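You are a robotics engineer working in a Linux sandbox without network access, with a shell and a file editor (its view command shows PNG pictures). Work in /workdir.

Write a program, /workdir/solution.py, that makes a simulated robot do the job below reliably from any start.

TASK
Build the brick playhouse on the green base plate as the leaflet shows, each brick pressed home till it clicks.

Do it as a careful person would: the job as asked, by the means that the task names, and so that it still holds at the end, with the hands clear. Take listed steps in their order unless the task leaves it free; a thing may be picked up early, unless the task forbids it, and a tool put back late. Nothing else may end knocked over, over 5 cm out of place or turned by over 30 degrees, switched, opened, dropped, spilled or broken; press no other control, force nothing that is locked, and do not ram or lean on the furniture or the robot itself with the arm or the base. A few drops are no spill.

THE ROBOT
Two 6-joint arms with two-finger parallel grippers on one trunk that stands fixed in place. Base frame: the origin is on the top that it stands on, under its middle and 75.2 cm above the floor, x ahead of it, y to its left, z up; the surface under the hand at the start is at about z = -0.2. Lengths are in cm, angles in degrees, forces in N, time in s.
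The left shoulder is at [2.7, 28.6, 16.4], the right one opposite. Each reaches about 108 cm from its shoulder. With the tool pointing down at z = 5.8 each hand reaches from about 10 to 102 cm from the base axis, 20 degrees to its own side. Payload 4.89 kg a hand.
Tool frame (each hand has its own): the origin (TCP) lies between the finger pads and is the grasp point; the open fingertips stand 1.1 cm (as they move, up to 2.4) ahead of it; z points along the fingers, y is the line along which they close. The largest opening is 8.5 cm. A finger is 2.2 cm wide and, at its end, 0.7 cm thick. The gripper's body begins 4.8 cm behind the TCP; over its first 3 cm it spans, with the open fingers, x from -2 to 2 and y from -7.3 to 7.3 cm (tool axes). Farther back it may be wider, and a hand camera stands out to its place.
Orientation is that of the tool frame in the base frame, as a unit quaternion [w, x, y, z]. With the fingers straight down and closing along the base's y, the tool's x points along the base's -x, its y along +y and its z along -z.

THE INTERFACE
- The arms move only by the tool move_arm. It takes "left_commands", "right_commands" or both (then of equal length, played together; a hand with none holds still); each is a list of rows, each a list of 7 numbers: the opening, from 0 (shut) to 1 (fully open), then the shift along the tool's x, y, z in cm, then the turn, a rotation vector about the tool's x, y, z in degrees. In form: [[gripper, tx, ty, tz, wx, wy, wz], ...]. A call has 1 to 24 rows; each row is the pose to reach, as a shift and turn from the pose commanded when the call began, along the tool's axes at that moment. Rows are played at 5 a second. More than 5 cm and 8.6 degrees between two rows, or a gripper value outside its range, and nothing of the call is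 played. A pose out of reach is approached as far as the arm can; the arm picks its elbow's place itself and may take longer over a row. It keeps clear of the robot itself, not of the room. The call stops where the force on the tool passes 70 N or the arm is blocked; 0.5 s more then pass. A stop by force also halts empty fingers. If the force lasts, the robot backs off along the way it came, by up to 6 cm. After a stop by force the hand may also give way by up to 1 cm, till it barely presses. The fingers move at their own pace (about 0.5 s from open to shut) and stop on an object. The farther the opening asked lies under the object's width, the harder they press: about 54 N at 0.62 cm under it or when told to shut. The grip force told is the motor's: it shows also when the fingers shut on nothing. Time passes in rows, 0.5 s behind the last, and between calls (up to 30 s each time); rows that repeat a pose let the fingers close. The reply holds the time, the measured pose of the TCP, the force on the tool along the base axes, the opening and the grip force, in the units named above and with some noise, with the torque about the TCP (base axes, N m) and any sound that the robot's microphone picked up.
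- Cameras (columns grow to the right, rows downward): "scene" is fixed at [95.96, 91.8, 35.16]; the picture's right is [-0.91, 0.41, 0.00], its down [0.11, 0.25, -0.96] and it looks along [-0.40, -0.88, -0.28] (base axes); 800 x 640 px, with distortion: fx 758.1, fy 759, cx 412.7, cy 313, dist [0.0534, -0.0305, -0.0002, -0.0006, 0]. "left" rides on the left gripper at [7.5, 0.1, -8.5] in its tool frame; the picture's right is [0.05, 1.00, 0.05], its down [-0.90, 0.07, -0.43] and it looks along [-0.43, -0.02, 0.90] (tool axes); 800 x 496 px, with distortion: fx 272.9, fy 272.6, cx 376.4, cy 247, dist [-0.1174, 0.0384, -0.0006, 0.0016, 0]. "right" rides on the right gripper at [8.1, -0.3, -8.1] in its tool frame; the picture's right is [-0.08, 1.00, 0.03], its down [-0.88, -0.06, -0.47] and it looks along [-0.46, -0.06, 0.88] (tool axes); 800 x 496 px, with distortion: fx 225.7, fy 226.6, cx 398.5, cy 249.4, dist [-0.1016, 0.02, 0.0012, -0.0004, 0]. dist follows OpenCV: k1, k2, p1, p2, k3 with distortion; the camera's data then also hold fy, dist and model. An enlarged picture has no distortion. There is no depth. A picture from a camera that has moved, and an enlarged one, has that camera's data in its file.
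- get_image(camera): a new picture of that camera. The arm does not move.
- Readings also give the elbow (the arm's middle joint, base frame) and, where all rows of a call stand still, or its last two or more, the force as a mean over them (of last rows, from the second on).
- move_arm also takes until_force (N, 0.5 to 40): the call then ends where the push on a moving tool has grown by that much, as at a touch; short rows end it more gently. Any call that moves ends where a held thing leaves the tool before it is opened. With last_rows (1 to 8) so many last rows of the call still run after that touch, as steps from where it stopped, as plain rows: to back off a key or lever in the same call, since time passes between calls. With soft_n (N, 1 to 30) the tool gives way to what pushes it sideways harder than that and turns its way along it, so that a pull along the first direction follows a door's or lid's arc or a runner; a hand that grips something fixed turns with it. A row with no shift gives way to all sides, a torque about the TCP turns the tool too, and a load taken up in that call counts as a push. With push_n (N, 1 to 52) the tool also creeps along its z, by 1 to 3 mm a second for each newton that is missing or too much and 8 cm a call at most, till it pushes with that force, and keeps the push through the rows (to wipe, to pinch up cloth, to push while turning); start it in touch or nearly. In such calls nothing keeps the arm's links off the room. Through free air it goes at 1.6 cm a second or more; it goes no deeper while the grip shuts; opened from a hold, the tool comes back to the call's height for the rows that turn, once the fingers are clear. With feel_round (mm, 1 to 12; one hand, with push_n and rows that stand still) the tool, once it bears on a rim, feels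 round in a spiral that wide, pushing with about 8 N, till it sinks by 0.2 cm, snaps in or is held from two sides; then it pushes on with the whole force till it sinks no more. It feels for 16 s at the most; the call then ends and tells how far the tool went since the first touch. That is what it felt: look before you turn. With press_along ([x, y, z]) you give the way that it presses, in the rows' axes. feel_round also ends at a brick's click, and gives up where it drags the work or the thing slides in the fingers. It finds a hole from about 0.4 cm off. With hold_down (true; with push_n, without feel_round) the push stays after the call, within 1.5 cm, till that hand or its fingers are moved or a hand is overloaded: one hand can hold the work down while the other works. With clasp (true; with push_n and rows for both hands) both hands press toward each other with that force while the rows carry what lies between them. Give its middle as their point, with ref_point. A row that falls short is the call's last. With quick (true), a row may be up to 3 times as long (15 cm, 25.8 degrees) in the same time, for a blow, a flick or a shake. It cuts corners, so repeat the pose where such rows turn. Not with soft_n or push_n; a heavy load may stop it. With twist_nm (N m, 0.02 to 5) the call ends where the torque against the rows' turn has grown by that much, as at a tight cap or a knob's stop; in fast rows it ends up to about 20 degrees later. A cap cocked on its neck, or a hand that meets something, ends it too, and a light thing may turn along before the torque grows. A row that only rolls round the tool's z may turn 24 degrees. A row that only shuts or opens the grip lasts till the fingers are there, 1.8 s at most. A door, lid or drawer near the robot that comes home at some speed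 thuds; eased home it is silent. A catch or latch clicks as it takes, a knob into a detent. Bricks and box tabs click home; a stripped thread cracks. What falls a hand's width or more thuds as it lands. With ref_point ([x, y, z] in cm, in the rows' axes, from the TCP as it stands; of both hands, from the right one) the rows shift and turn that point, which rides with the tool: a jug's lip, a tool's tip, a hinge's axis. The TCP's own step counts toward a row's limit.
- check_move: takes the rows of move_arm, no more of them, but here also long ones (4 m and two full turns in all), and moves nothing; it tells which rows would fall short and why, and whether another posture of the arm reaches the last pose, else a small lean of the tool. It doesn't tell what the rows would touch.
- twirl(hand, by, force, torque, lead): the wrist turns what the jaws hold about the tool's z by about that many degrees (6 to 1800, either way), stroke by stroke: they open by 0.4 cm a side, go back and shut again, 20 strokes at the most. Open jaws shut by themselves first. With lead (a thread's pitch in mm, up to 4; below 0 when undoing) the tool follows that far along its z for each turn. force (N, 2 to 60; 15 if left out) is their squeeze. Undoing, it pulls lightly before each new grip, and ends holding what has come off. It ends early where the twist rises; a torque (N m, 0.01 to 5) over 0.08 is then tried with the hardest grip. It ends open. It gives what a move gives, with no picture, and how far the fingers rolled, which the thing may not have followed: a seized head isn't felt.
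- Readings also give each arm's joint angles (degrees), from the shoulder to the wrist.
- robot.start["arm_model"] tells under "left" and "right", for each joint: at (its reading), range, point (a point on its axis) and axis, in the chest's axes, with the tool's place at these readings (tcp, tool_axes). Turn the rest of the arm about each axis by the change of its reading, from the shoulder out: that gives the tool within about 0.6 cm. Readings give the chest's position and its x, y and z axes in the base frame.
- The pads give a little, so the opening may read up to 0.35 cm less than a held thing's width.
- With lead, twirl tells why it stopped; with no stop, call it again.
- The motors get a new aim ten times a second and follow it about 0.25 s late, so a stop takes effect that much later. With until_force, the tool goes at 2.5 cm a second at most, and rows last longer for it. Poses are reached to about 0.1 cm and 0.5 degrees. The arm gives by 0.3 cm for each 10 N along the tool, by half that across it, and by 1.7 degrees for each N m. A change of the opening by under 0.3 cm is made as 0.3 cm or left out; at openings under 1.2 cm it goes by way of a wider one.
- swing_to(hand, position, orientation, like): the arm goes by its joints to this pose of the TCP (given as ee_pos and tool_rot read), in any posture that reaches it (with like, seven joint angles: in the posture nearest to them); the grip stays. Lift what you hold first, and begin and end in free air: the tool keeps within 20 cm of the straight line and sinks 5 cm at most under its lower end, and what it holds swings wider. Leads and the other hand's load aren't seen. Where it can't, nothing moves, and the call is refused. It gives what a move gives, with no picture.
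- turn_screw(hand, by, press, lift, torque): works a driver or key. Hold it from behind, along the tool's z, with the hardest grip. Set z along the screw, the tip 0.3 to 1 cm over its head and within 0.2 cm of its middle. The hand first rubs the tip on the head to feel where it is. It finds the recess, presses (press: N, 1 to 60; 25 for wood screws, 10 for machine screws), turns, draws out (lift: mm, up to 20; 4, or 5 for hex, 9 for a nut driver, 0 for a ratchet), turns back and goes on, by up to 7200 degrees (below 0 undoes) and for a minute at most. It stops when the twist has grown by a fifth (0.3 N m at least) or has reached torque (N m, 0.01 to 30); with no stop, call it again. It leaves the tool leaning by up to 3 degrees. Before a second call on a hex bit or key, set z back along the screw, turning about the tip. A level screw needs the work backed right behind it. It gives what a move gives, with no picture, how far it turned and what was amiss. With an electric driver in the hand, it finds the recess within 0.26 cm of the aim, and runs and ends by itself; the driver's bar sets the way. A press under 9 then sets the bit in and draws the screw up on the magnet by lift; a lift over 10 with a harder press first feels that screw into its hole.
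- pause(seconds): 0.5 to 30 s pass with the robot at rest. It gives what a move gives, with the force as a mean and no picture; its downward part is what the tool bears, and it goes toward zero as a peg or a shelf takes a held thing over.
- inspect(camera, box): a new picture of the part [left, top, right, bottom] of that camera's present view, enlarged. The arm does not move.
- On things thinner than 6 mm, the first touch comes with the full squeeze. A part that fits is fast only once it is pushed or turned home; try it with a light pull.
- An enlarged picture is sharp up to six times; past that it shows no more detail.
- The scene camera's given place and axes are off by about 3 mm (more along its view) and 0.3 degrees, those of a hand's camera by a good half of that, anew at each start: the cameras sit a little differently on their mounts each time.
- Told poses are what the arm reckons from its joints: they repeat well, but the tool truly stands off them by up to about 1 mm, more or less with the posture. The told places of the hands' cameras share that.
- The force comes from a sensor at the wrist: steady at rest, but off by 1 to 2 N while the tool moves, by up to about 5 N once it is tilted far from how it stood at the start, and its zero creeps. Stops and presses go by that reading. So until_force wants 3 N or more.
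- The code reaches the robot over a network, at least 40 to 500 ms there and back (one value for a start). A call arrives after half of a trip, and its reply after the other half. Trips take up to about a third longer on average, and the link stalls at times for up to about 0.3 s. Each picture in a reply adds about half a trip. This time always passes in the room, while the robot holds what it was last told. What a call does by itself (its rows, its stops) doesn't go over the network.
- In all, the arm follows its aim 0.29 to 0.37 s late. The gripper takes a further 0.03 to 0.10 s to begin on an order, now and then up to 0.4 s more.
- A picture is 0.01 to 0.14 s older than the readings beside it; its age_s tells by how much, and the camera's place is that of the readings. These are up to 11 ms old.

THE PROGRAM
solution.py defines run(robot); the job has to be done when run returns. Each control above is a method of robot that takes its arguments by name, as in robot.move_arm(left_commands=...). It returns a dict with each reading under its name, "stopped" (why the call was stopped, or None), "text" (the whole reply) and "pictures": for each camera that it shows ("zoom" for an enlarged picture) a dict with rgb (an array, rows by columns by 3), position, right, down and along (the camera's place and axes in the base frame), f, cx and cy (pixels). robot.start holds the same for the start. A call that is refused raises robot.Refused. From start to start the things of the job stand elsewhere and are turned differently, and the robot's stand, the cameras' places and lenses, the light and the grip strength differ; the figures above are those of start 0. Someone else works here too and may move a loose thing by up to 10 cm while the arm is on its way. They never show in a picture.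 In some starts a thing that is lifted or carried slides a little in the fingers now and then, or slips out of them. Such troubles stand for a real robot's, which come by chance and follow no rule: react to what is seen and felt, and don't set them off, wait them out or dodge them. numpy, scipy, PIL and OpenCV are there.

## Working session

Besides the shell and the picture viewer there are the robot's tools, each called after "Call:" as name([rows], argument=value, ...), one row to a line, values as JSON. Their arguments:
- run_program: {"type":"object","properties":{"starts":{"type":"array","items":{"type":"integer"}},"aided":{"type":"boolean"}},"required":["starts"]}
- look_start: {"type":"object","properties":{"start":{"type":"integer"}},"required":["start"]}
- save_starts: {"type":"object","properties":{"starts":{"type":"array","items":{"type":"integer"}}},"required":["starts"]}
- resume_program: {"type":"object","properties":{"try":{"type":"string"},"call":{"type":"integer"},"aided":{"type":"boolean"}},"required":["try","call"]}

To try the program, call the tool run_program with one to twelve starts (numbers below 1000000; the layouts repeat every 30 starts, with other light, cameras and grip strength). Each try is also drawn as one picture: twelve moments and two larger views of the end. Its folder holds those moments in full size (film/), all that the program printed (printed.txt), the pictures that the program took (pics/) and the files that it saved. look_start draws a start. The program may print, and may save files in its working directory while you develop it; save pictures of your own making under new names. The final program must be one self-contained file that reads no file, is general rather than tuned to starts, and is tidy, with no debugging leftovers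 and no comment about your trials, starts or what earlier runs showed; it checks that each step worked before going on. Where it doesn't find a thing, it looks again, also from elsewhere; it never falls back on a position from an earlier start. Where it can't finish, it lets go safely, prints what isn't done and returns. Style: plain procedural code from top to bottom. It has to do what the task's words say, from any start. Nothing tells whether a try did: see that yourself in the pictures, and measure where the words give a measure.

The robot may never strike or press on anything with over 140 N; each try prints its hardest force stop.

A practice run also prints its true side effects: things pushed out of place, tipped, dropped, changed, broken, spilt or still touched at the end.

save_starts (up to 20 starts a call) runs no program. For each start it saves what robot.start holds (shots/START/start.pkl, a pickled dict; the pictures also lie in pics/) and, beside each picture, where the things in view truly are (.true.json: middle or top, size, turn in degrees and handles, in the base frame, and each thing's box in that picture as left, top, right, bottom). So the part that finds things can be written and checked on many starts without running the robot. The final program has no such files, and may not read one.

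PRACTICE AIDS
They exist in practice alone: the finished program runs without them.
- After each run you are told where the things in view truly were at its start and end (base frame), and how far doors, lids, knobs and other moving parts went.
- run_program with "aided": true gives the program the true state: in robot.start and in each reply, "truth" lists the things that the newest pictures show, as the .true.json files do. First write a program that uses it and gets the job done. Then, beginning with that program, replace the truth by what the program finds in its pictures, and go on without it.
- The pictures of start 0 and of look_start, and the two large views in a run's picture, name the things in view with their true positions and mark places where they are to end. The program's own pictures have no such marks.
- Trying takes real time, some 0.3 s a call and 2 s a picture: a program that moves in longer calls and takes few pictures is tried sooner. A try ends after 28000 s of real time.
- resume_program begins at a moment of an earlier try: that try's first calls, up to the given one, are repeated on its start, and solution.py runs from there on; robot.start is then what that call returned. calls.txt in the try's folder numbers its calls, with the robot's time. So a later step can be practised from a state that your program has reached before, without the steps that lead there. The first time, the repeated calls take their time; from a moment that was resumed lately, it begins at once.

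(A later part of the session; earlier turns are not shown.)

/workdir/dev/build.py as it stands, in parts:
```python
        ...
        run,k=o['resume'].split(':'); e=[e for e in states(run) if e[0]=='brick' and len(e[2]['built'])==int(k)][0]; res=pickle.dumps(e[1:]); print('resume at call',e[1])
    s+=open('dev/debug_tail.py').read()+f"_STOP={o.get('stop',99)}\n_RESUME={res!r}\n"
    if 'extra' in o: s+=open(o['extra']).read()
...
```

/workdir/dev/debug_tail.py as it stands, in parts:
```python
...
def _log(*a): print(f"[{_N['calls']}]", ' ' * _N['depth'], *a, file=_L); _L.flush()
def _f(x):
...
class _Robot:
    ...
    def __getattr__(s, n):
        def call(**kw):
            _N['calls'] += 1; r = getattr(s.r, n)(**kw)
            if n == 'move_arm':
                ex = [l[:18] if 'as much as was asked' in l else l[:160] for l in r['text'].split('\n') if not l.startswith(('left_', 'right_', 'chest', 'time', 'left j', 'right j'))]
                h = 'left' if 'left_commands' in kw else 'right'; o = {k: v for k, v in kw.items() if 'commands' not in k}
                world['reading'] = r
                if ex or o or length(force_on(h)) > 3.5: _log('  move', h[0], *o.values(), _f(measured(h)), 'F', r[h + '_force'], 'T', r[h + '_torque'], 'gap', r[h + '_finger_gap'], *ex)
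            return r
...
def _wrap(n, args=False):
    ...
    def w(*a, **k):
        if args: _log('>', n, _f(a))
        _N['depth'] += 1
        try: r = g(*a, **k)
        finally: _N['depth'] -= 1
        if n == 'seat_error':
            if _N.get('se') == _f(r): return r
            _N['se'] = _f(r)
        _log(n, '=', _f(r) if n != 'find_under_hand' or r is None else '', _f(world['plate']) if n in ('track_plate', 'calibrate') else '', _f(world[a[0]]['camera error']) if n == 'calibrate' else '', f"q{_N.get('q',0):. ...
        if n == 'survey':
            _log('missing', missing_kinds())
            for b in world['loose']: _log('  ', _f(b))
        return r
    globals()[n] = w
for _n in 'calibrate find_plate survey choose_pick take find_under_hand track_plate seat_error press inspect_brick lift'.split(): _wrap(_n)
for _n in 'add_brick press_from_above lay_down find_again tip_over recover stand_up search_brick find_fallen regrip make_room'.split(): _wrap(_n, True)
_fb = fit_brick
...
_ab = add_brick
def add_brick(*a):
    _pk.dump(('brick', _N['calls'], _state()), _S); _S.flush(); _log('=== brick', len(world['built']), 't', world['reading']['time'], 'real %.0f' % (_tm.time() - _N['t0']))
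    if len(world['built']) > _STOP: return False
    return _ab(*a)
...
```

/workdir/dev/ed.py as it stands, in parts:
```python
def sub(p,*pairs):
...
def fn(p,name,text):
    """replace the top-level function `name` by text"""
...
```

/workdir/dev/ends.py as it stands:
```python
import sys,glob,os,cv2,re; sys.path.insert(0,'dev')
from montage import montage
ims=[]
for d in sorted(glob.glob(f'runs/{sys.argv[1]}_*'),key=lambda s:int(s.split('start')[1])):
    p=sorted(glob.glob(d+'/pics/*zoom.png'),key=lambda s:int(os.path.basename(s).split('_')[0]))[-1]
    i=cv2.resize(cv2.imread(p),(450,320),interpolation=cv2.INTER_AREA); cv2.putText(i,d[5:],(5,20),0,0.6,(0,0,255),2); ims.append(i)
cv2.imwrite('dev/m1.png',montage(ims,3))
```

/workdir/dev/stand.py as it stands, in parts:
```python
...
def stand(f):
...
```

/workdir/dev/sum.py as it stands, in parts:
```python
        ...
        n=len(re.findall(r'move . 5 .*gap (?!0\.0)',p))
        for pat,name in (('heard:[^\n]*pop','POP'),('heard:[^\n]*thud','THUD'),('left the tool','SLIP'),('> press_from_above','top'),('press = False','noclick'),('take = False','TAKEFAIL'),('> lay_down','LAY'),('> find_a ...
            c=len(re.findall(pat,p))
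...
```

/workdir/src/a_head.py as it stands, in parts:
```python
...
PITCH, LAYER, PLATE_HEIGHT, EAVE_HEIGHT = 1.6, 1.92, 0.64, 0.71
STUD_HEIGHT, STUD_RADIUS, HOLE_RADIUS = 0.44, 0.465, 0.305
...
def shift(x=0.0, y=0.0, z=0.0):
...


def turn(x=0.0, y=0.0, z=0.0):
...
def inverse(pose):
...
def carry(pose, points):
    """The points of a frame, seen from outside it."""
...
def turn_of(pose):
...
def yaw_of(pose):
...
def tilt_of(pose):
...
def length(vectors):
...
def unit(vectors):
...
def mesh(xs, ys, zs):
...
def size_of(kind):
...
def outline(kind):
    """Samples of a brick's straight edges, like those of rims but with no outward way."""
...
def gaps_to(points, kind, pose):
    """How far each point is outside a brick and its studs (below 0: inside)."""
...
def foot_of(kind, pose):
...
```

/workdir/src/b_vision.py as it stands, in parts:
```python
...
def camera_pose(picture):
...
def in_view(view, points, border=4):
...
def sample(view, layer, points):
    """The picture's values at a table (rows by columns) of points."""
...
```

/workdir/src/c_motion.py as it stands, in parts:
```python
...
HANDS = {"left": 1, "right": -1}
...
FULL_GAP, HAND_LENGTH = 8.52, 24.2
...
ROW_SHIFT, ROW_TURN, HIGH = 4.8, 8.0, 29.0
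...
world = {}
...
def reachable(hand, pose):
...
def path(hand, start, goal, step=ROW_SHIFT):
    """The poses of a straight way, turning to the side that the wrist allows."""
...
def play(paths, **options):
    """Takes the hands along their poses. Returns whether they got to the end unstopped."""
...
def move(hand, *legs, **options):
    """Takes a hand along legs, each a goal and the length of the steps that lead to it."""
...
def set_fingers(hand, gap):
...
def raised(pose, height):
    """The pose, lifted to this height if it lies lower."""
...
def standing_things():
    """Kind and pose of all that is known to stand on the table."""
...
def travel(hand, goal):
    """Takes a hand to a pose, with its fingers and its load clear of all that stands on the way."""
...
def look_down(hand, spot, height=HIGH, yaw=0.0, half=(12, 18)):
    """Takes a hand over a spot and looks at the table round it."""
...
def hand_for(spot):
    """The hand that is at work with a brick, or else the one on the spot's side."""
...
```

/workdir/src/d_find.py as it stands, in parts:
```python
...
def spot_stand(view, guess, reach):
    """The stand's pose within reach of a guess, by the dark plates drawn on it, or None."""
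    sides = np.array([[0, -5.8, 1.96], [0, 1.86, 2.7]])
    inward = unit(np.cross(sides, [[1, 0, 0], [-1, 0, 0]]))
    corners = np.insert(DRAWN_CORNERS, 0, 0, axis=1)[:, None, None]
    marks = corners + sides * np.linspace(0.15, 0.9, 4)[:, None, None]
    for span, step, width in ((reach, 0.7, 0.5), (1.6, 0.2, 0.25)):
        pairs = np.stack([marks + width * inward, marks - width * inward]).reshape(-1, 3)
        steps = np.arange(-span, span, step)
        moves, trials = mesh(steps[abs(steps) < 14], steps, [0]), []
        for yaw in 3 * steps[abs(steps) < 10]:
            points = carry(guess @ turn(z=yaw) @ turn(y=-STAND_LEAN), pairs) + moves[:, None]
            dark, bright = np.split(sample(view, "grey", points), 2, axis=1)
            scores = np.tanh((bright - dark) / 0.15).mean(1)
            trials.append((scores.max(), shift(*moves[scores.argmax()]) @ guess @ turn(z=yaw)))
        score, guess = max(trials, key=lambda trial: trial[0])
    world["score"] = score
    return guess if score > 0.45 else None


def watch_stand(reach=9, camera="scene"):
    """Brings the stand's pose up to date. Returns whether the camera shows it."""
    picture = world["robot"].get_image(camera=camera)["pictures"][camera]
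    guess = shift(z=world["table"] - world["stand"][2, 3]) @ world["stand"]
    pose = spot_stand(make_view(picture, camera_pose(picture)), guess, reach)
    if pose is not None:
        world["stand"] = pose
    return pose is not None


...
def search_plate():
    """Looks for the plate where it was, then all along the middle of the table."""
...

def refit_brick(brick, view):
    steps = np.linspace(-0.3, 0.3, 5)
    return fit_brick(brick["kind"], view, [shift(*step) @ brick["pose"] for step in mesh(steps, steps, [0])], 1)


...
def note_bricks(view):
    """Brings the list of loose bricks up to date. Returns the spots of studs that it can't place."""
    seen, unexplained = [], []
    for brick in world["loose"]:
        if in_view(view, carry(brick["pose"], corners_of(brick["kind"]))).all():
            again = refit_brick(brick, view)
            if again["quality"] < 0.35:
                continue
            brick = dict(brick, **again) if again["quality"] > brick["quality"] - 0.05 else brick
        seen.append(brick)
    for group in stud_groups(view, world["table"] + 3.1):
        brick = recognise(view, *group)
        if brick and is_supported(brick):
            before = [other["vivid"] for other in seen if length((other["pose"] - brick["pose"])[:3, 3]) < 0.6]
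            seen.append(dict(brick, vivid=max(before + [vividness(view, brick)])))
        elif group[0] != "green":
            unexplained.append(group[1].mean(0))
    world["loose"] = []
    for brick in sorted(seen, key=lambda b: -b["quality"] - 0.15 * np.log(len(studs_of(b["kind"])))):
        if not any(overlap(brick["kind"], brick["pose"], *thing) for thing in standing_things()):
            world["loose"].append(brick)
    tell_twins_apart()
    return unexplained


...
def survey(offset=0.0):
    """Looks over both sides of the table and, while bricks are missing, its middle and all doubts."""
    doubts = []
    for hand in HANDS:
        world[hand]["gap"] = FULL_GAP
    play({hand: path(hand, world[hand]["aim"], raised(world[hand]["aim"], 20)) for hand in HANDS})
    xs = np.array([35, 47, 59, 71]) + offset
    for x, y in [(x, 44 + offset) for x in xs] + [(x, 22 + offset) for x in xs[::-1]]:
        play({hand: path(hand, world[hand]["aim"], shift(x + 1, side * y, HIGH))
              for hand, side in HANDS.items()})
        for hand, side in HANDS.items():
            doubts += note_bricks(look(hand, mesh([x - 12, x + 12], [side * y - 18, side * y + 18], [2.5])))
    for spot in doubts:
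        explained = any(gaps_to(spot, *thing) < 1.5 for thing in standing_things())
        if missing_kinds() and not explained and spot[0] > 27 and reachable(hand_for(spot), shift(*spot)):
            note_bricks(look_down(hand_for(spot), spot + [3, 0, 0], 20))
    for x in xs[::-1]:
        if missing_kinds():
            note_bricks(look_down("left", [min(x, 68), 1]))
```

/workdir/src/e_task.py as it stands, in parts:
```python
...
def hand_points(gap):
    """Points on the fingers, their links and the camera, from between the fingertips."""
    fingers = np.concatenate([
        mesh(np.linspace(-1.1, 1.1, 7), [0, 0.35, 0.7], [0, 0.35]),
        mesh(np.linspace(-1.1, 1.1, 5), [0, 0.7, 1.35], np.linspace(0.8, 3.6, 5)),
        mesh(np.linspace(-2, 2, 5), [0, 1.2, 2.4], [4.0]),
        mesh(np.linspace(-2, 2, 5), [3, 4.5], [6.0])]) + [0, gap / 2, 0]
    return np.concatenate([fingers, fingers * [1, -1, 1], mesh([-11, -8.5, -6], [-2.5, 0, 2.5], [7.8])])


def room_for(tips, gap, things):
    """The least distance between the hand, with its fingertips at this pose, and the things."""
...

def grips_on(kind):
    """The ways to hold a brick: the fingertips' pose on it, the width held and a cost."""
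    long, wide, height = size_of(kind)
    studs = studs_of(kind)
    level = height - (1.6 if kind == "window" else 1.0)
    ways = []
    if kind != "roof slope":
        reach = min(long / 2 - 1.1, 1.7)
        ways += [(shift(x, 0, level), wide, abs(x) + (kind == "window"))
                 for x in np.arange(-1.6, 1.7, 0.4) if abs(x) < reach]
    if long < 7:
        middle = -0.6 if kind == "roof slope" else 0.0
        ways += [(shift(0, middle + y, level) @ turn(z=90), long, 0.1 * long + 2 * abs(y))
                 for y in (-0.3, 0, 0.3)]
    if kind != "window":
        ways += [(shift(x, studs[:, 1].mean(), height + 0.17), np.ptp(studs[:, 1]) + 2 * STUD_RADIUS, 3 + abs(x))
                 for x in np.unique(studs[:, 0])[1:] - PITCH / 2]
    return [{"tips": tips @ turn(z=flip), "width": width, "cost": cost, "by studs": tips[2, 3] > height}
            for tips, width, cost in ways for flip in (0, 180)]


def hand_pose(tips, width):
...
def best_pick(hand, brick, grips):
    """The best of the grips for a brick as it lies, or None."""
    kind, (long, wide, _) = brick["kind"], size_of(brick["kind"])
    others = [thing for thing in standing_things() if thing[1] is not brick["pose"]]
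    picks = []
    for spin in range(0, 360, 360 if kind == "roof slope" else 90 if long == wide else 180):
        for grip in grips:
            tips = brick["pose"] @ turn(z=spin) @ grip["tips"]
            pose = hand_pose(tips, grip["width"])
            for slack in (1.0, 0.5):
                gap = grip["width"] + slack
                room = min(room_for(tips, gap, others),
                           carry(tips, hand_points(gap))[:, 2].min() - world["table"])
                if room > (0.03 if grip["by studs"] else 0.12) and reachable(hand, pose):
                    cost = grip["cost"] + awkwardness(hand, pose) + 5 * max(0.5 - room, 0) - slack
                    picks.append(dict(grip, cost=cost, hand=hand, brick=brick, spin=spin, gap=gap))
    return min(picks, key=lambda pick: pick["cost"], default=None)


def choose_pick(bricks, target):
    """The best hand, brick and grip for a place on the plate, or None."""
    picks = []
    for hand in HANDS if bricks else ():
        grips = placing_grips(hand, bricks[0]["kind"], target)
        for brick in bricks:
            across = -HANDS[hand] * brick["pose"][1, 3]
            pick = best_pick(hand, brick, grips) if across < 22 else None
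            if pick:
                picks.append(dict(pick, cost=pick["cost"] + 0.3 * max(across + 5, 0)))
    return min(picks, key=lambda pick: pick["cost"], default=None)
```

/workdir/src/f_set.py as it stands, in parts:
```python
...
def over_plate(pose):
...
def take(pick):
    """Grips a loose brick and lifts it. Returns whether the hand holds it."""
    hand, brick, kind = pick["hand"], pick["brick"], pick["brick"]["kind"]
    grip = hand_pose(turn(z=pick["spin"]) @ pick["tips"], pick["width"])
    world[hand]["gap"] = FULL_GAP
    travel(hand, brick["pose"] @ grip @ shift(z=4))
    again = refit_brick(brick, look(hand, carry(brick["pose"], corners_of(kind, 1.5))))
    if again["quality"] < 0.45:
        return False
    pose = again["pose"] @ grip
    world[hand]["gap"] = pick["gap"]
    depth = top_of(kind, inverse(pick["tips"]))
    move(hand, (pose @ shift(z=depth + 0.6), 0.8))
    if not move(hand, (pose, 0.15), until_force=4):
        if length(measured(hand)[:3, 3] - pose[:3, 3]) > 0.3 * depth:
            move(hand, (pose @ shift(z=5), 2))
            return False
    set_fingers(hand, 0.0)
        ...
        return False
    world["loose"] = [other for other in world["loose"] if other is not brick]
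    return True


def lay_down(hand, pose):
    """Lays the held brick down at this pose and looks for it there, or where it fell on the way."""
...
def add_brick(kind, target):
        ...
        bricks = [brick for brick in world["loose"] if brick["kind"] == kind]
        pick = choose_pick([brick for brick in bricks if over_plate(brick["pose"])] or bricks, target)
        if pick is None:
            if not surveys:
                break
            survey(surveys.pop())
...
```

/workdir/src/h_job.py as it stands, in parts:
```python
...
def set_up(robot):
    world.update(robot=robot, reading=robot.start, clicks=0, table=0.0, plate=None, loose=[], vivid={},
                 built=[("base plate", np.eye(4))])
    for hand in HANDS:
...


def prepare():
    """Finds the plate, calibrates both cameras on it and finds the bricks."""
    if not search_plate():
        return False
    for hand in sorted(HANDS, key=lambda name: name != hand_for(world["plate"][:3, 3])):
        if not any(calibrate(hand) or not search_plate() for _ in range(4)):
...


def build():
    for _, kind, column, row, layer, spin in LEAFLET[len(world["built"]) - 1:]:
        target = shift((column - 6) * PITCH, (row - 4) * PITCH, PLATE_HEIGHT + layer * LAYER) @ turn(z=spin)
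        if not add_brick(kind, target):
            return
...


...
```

```bash
cd /workdir && cat > /tmp/e3.py <<'EOF'
exec(open('dev/ed.py').read())
sub('d_find.py','    world["score"] = score\n    return guess if score > 0.45','    return guess if score > 0.5')
fn('c_motion.py','park','''
def park(*hands):
    """Folds the arms back, out of each other's way and clear of the leaflet's stand."""
    paths = {}
    for hand in hands:
        start, goal = world[hand]["aim"], shift(36, 39 * HANDS[hand], HIGH + 3)
        if length(start[:3, 3] - goal[:3, 3]) > 1:
            paths[hand] = path(hand, start, raised(start, HIGH - 3)) + path(hand, raised(start, HIGH - 3), goal)
    if paths:
        play(paths)
''')
sub('e_task.py','''    return np.concatenate([fingers, fingers * [1, -1, 1], mesh([-11, -8.5, -6], [-2.5, 0, 2.5], [7.8])])
''','''    return np.concatenate([fingers, fingers * [1, -1, 1], mesh([-11, -8.5, -6], [-2.5, 0, 2.5], [7.8]),
                           mesh([4.2], [-3, 0, 3], [10, 12.5, 15])])
''','"""Points on the fingers, their links and the camera, from','"""Points on the fingers, their links, the camera and the gripper\'s body, from',
'''def grips_on(kind):''','''def room_on_table(tips, gap, brick):
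    """The least distance between the hand and the table with all on it but this brick."""
    others = [thing for thing in standing_things() if thing[1] is not brick["pose"]]
    return min(room_for(tips, gap, others), carry(tips, hand_points(gap))[:, 2].min() - world["table"])


def grips_on(kind):''','''    others = [thing for thing in standing_things() if thing[1] is not brick["pose"]]
    picks = []
''','''    picks = []
''','''                room = min(room_for(tips, gap, others),
                           carry(tips, hand_points(gap))[:, 2].min() - world["table"])
''','''                room = room_on_table(tips, gap, brick)
''','if across < 22 else None','if across < 22 and tilt_of(brick["pose"]) < 35 else None')
open('src/g_turn.py','w').write('''
# ---------------------------------------------------------------- bricks that lie badly

def loose_grips(brick):
    """The ways to hold a brick however it lies, also with the hand leaning over it."""
    kind, pose = brick["kind"], brick["pose"]
    size = size_of(kind) + [0, 0, STUD_HEIGHT]
    middle = [0, 0.4 * (kind == "roof slope"), size[2] / 2]
    grips = []
    for axis in (1, 2) if size[0] > 7 else (0, 1):
        for way, lean, depth in mesh([-1, 1], [-25, 0, 20, 40, 58], [1.7, 1.1]):
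            closing = way * pose[:3, axis]
            if abs(closing[2]) > 0.6:
                continue
            ahead, slant = unit(np.cross(closing, [0, 0, 1])), np.sin(np.radians(lean))
            frame = shift(*carry(pose, np.where(np.arange(3) == axis, [0, 0, size[2] / 2], middle)))
            frame[:3, :3] = np.c_[ahead, closing, np.cross(ahead, closing)]
            heights = carry(inverse(frame) @ pose, outline(kind)[:, 0])[:, 2]
            level = max(heights.max() - depth, heights.min() + 0.2 + 1.1 * abs(slant))
            grips.append({"tips": inverse(pose) @ frame @ shift(-0.9 * slant, 0, level) @ turn(y=lean),
                          "width": size[axis], "by studs": False, "cost": abs(lean) / 30 - depth})
    return grips


def better_lie(brick, grip):
    """How to turn a held brick onto its underside, or from its studs onto a side, and the cost.

    The hand can lean only so far; a low brick may be left to tip the rest of the way by itself.
    """
    kind, tips, lies = brick["kind"], grip["tips"], []
    upturned = tilt_of(brick["pose"]) > 125
    ups = [(0, -1, 0), (1, 0, 0), (-1, 0, 0)] + [(0, 1, 0)] * (kind != "roof slope") if upturned else [(0, 0, 1)]
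    for up in np.array(ups) @ tips[:3, :3]:
        lean = unit(np.cross(up, [0, 0, 1])) * np.degrees(np.arccos(np.clip(up[2], -1, 1)))
        possible = np.clip(lean, [-46, -32, 0], [46, 58, 0])
        short = length(lean - possible)
        if up[2] > -0.5 and short < (9 if upturned or kind == "window" else 45):
            lies.append((short / 8 + length(possible) / 30, turn(*possible) @ turn(*-turn_of(tips))))
    return min(lies, key=lambda lie: lie[0], default=(None, None))


def free_spots(hand):
    """Bare, even spots of the table in a hand's reach, the roomiest first."""
    spots = []
    for y in (36, 10):
        view = look_down(hand, [54, y * HANDS[hand]])
        note_bricks(view)
        near = mesh(np.arange(45, 64, 3), HANDS[hand] * np.arange(y - 15, y + 13, 3), [world["table"] + 0.4])
        patches = near[:, None] + mesh(np.linspace(-4, 4, 17), np.linspace(-4, 4, 17), [0])
        tints = unit(sample(view, "light", patches))
        spread = np.percentile(length(tints - np.median(tints, 1, keepdims=True)), 98, axis=1)
        spots += list(near[(spread < 0.15) & in_view(view, patches).all(1)])
    rooms = [min(gaps_to(spot, *thing) for thing in standing_things()) for spot in spots]
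    return [spots[k] for k in np.argsort(rooms)[::-1] if rooms[k] > 4.5]


def plan_lay(pick, lie, spots, target):
    """A pose on one of the spots at which the hand can let the brick go and fetch it again, or None."""
    hand, kind = pick["hand"], pick["brick"]["kind"]
    for spot in spots:
        for yaw in range(0, 360, 30):
            pose = turn(z=yaw) @ lie
            pose = shift(*spot[:2], world["table"] - foot_of(kind, pose)) @ pose
            tips = pose @ pick["tips"]
            if (reachable(hand, hand_pose(tips, pick["width"]))
                    and room_on_table(tips, pick["width"] + 0.6, pick["brick"]) > 0.05):
                upright = {"kind": kind, "pose": shift(*spot) @ turn(z=yaw_of(pose))}
                if tilt_of(pose) > 50 or choose_pick([upright], target):
                    return pose
                break
    return None


def lay_better(brick, target):
    """Lays a brick that no hand can take to its place on a free spot, turning it towards upright.

    Returns whether there was a way to try.
    """
    hand, plans = hand_for(brick["pose"][:3, 3]), []
    for grip in loose_grips(brick):
        tips, (cost, lie) = brick["pose"] @ grip["tips"], better_lie(brick, grip)
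        gap = grip["width"] + 1.0
        room = min(room_on_table(tips @ shift(z=back), gap, brick) for back in (0, 2, 4))
        if lie is not None and room > 0.1 and reachable(hand, hand_pose(tips, grip["width"])):
            plans.append((grip["cost"] + cost, dict(grip, hand=hand, brick=brick, spin=0, gap=gap), lie))
    spots = free_spots(hand) if plans else []
    for _, pick, lie in sorted(plans, key=lambda plan: plan[0]):
        pose = plan_lay(pick, lie, spots, target)
        if pose is not None:
            if take(pick):
                lay_down(hand, pose)
            return True
    return False


def put_stand_back():
    """Slides the leaflet's stand back if an upper arm has brushed it forward. Returns whether it had to."""
    for attempt in range(3):
        park(*HANDS)
        watch_stand()
        ends = mesh([-2.6], [-16, 16], [4.5])
        ahead = (carry(inverse(world["stand's place"]) @ world["stand"], ends) - ends)[:, 0]
        if ahead.max() < 3.5:
            return attempt > 0
        spot = world["stand"] @ shift(*ends[ahead.argmax()])
        hand = hand_for(spot[:3, 3])
        for z, y, yaw in mesh([0, 3, 6], [0, -3.5, 3.5], [90, -90]):
            near, far = (spot @ shift(x - 0.58 * z, y, z) @ turn(y=25) @ turn(z=yaw) for x in (4, 0.6 - ahead.max()))
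            if reachable(hand, hand_pose(near, 0)) and room_for(near, 0, standing_things()) > 0.7:
                world[hand]["gap"] = 0.0
                travel(hand, hand_pose(near, 0))
                move(hand, (hand_pose(far, 0), 0.5), until_force=25)
                move(hand, (hand_pose(near, 0), 2))
                break
    return True

''')
s=open('src/f_set.py').read(); a=s.index('def add_brick'); open('src/f_set.py','w').write(s[:a].rstrip('\n')+'\n\n')
sub('h_job.py','def build():',s[a:].rstrip('\n')+'\n\n\ndef build():','''        pick = choose_pick([brick for brick in bricks if over_plate(brick["pose"])] or bricks, target)
        if pick is None:
            if not surveys:
''','''        bricks = [brick for brick in bricks if over_plate(brick["pose"])] or bricks
        pick = choose_pick(bricks, target)
        if pick is None:
            if put_stand_back() or any(lay_better(brick, target) for brick in bricks):
                continue
            if not surveys:
''','''    """Finds the plate, calibrates both cameras on it and finds the bricks."""
    if not search_plate():
        return False
''','''    """Finds the leaflet's stand and the plate, calibrates both cameras and finds the bricks."""
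    park(*HANDS)
    if not watch_stand(22):
        move("left", (shift(52, 5, HIGH) @ turn(z=140) @ turn(y=-20), ROW_SHIFT))
        if not watch_stand(22, "left"):
            return False
    world["stand's place"] = world["stand"]
    if not search_plate():
        return False
''','vivid={},\n                 built','vivid={},\n                 stand=shift(30), built','''            build()
    except''','''            build()
            put_stand_back()
    except''','''    for hand in HANDS:
        park(hand)
''','''    park(*HANDS)
''')
sub('d_find.py','''    guess = shift(z=world["table"] - world["stand"][2, 3]) @ world["stand"]
''','','camera_pose(picture)), guess, reach)','camera_pose(picture)), world["stand"], reach)')
sub('f_set.py','''    world["loose"] = [other for other in world["loose"] if other is not brick]
''','''    world["loose"] = [other for other in world["loose"] if not same_place(other, brick)]
    watch_stand()
''')
sub('d_find.py','if length((other["pose"] - brick["pose"])[:3, 3]) < 0.6]','if same_place(other, brick)]','def refit_brick(','''def same_place(brick, other):
    return length((brick["pose"] - other["pose"])[:3, 3]) < 0.8


def refit_brick(''')
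sub('e_task.py','if thing[1] is not brick["pose"]]','if not same_place({"pose": thing[1]}, brick)]')
sub('dev/debug_tail.py','tip_over recover stand_up search_brick find_fallen regrip make_room','lay_better put_stand_back hunt','inspect_brick lift','inspect_brick lift plan_lay watch_stand',"""        if n == 'seat_error':""","""        if n == 'watch_stand':
            if not r or length((world['stand'] - _N.get('st', 0))[:3, 3]) > 0.7: _log(n, r, _f(world['stand'])); _N['st'] = world['stand']
            return r
        if n == 'seat_error':""","if not l.startswith(('left_',","if not l.startswith(('hardest', 'stops so', 'left_',")
sub('dev/sum.py',"('> tip_over','TIP'),('> shift_brick','RELAY')","('> lay_better','RELAY'),('put_stand_back = True','STAND'),('watch_stand False','nostand'),('leant','LEANT'),('> hunt','hunt')")
EOF
python3 /tmp/e3.py && cat > dev/x2.py <<'EOF'

def tumble(brick, up, times):
    """dev only: lays a brick on another face and photographs it"""
    kind = brick['kind']; hand = hand_for(brick['pose'][:3, 3]); plans = []
    for grip in loose_grips(brick):
        u = np.array(up) @ grip['tips'][:3, :3]; lean = unit(np.cross(u, [0, 0, 1])) * np.degrees(np.arccos(np.clip(u[2], -1, 1)))
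        possible = np.clip(lean, [-46, -32, 0], [46, 58, 0]); tips = brick['pose'] @ grip['tips']; gap = grip['width'] + 1
        if u[2] > -.5 and length(lean - possible) < 9 and min(room_on_table(tips @ shift(z=b), gap, brick) for b in (0, 2, 4)) > .1 and reachable(hand, hand_pose(tips, grip['width'])):
            plans.append((grip['cost'] + length(lean - possible) / 8, dict(grip, hand=hand, brick=brick, spin=0, gap=gap), turn(*possible) @ turn(*-turn_of(grip['tips']))))
    _log('tumble', kind, up, len(plans))
    spots = free_spots(hand) if plans else []
    _log('spots', len(spots))
    for _, pick, lie in sorted(plans, key=lambda p: p[0]):
        pose = plan_lay(pick, lie, spots, None)
        if pose is not None:
            _log(_f(pick))
            if not take(pick): return
            globals()['find_again'] = lambda *a: None
            lay_down(hand, pose)
            world['loose'].append(dict(brick, pose=pose, quality=0.5))
            for yaw in (0, 90): look_down(hand, pose[:3, 3] + carry(turn(z=yaw), [2, 0, 0]), 20, yaw, (10, 11))
            _log('LAID', kind, _f(pose), pose.tolist()); return True
def build():
    for kind, up in (('window', (0, 1, 0)), ('yellow 2x2', (1, 0, 0)), ('roof slope', (1, 0, 0)), ('grey 2x2', (0, 1, 0)), ('brown 2x4', (0, 1, 0)), ('light blue 2x6', (1, 0, 0))):
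        any(tumble(b, up, 1) for b in [b for b in world['loose'] if b['kind'] == kind])
    for kind, lean in (('roof slope', (0, 58)), ('yellow 2x4', (45, 0)), ('blue 2x2', (30, 50)), ('yellow 2x6', (50, 0)), ('roof slope', (35, 40))):
        for b in [b for b in world['loose'] if b['kind'] == kind and tilt_of(b['pose']) < 5][::-1]:
            pick = choose_pick([b], shift(z=PLATE_HEIGHT))
            if pick:
                hand = pick['hand']; spots = free_spots(hand)
                if spots and take(pick):
                    travel(hand, shift(*spots[0][:2], 12) @ turn(*lean)); world[hand]['load'] = None; set_fingers(hand, FULL_GAP)
                    for yaw in (0, 90): look_down(hand, spots[0] + carry(turn(z=yaw), [2, 0, 0]), 20, yaw, (10, 11))
                    _log('DROPPED', kind, spots[0]); break
    survey()
EOF
python3 dev/build.py extra=dev/x2.py
```

```text
(no output)
```

Call:
run_program(starts=[8,9])

```text
start 8: the program ran to its end; ended at 584 s after 292 calls; force stops 0; side effects: house was dropped, not set down; picture: runs/017_start8/film.png
truly, at the start (base frame, cm): green base plate middle [49.8, 4.1, -0.4], turned -89.0 degrees; brown two-by-four brick middle [66.2, -36.3, 0.7], turned 97.0 degrees; brown two-by-four brick middle [48.9, -10.8, 1.1], turned 39.0 degrees; brown two-by-four brick middle [46.9, -18.3, 1.1], turned 166.0 degrees; white one-by-two window frame middle [61.3, -33.1, 2.0], turned -29.0 degrees; yellow two-by-four brick middle [45.5, 53.5, 0.7], turned 7.0 degrees; yellow two-by-four brick middle [60.7, 52.9, 1.1], turned 86.0 degrees; yellow two-by-two brick middle [42.2, 30.5, 1.1], turned -96.0 degrees; yellow two-by-two brick middle [46.7, 41.0, 1.1], turned 159.0 degrees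; yellow two-by-four brick middle [59.9, 45.6, 1.1], turned 176.0 degrees; yellow two-by-four brick middle [59.6, 30.5, 1.1], turned -102.0 degrees; yellow two-by-six brick middle [49.7, 31.6, 1.1], turned -93.0 degrees; red three-by-three sloped brick middle [66.7, -14.1, 1.1], turned -170.0 degrees; red three-by-three sloped brick middle [60.0, -27.3, 1.1], turned -78.0 degrees; red three-by-three sloped brick middle [52.6, -27.4, 1.1], turned -56.0 degrees; red three-by-three sloped brick middle [60.3, -18.4, 1.1], turned -36.0 degrees
truly, at the end (base frame, cm): green base plate middle [57.9, 9.6, -0.4], turned -90.0 degrees; brown two-by-four brick middle [66.2, -36.3, 0.7], turned 97.0 degrees; brown two-by-four brick middle [63.8, -43.7, 0.7], turned 150.0 degrees; brown two-by-four brick middle [46.9, -18.3, 1.1], turned 166.0 degrees; white one-by-two window frame middle [61.4, -33.1, 2.0], turned -29.0 degrees; yellow two-by-four brick middle [45.5, 53.5, 0.7], turned 7.0 degrees; yellow two-by-four brick middle [60.7, 52.9, 1.1], turned 86.0 degrees; yellow two-by-two brick middle [44.4, 17.9, 0.7], turned -29.0 degrees; yellow two-by-two brick middle [46.7, 41.0, 1.1], turned 159.0 degrees; yellow two-by-four brick middle [59.9, 47.9, 1.1], turned -179.0 degrees; yellow two-by-four brick middle [59.7, 45.0, 1.5], turned -177.0 degrees; yellow two-by-six brick middle [60.6, 42.1, 1.1], turned -172.0 degrees; red three-by-three sloped brick middle [66.7, -14.1, 1.1], turned -170.0 degrees; red three-by-three sloped brick middle [60.0, -27.3, 1.1], turned -78.0 degrees; red three-by-three sloped brick middle [52.6, -27.4, 1.1], turned -56.0 degrees; red three-by-three sloped brick middle [55.5, -42.0, 1.5], turned 90.0 degrees
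Not done: the brown 2x4 of step 2.
Not done: the brown 2x4 of step 2.
Not done: the brown 2x4 of step 2.
Not done: the window of step 3.
Not done: the yellow 2x4 of step 4.
Not done: the yellow 2x4 of step 4.
Not done: the yellow 2x2 of step 4.
Not done: the yellow 2x2 of step 4.
Not done: the yellow 2x4 of step 5.
Not done: the yellow 2x4 of step 5.
Not done: the yellow 2x6 of step 6.
Not done: the roof slope of step 7.
Not done: the roof slope of step 7.
Not done: the roof slope of step 8.
Not done: the roof slope of step 8.
Not done: the grey 2x2 of step 8.
Not done: the blue 2x2 of step 9.
Not done: the blue 2x2 of step 9.
Not done: the light blue 2x6 of step 10.
built 0 real 569

start 9: the program ran to its end; ended at 467 s after 255 calls; force stops 0; side effects: house was dropped, not set down; picture: runs/017_start9/film.png
truly, at the start (base frame, cm): green base plate middle [51.6, -11.3, 0.2], turned 174.0 degrees; brown two-by-four brick middle [52.0, -45.4, 1.6], turned 158.0 degrees; brown two-by-four brick middle [57.4, -29.0, 1.6], turned 61.0 degrees; brown two-by-four brick middle [33.3, -51.2, 1.6], turned -103.0 degrees; white one-by-two window frame middle [65.1, 16.0, 2.6], turned -21.0 degrees; yellow two-by-four brick middle [50.3, 30.5, 1.6], turned 83.0 degrees; yellow two-by-four brick middle [60.7, 21.2, 1.6], turned -104.0 degrees; yellow two-by-two brick middle [38.0, -37.5, 1.6], turned 91.0 degrees; yellow two-by-two brick middle [69.0, 9.5, 1.6], turned 172.0 degrees; yellow two-by-four brick middle [39.4, 23.4, 1.6], turned -46.0 degrees; yellow two-by-four brick middle [48.7, -32.5, 1.6], turned 30.0 degrees; yellow two-by-six brick middle [35.6, -31.2, 1.6], turned -122.0 degrees; red three-by-three sloped brick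 middle [65.4, 28.4, 1.6], turned -105.0 degrees; red three-by-three sloped brick middle [68.8, -28.3, 0.8], turned -62.0 degrees; red three-by-three sloped brick middle [42.1, 14.3, 1.6], turned 87.0 degrees; red three-by-three sloped brick middle [57.2, 29.0, 1.6], turned 19.0 degrees
truly, at the end (base frame, cm): green base plate middle [51.6, -11.8, 0.2], turned 174.0 degrees; brown two-by-four brick middle [55.1, -46.4, 1.6], turned 150.0 degrees; brown two-by-four brick middle [57.5, -0.4, 0.8], turned 162.0 degrees; brown two-by-four brick middle [35.8, -49.8, 1.6], turned -111.0 degrees; white one-by-two window frame middle [65.1, 16.0, 2.6], turned -21.0 degrees; yellow two-by-four brick middle [50.3, 30.5, 1.6], turned 83.0 degrees; yellow two-by-four brick middle [52.0, 13.8, 1.6], turned -136.0 degrees; yellow two-by-two brick middle [42.0, -36.8, 1.6], turned 84.0 degrees; yellow two-by-two brick middle [69.0, 9.5, 1.6], turned 172.0 degrees; yellow two-by-four brick middle [38.9, 23.6, 1.7], turned -45.0 degrees; yellow two-by-four brick middle [53.2, -33.0, 1.6], turned 23.0 degrees; yellow two-by-six brick middle [40.2, -30.2, 1.6], turned -129.0 degrees; red three-by-three sloped brick middle [58.8, 45.0, 2.1], turned -90.0 degrees; red three-by-three sloped brick middle [69.5, -28.1, 0.8], turned -51.0 degrees; red three-by-three sloped brick middle [59.6, 34.6, 1.6], turned 169.0 degrees; red three-by-three sloped brick middle [41.8, 18.7, 2.9], turned 154.0 degrees
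Not done: the brown 2x4 of step 2.
Not done: the brown 2x4 of step 2.
Not done: the brown 2x4 of step 2.
Not done: the window of step 3.
Not done: the yellow 2x4 of step 4.
Not done: the yellow 2x4 of step 4.
Not done: the yellow 2x2 of step 4.
Not done: the yellow 2x2 of step 4.
Not done: the yellow 2x4 of step 5.
Not done: the yellow 2x4 of step 5.
Not done: the yellow 2x6 of step 6.
Not done: the roof slope of step 7.
Not done: the roof slope of step 7.
Not done: the roof slope of step 8.
Not done: the roof slope of step 8.
Not done: the grey 2x2 of step 8.
Not done: the blue 2x2 of step 9.
Not done: the blue 2x2 of step 9.
Not done: the light blue 2x6 of step 10.
built 0 real 487
```

```bash
cd /workdir && ls && ls src dev && wc -l src/*.py
```

```text
dev
pics
runs
shots
solution.py
src
start0
dev:
build.py
colours.pkl
common.py
debug_tail.py
ed.py
ends.py
leafA.png
leafB.png
leafall.py
leaflets.pkl
lib0.py
log.sh
m1.png
m2.png
montage.py
rect_leaf.py
replay.py
sink.py
stand.py
stands.pkl
sum.py
t1.py
t10.py
t2.py
t3.py
t4.py
t5.py
t6.py
t7.py
t8.py
t9.py
vis.py
x1.py
x2.py

src:
a_head.py
b_vision.py
c_motion.py
d_find.py
e_task.py
f_set.py
g_turn.py
h_job.py
  208 src/a_head.py
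  229 src/b_vision.py
  216 src/c_motion.py
  259 src/d_find.py
  100 src/e_task.py
  308 src/f_set.py
  116 src/g_turn.py
   78 src/h_job.py
 1514 total
```

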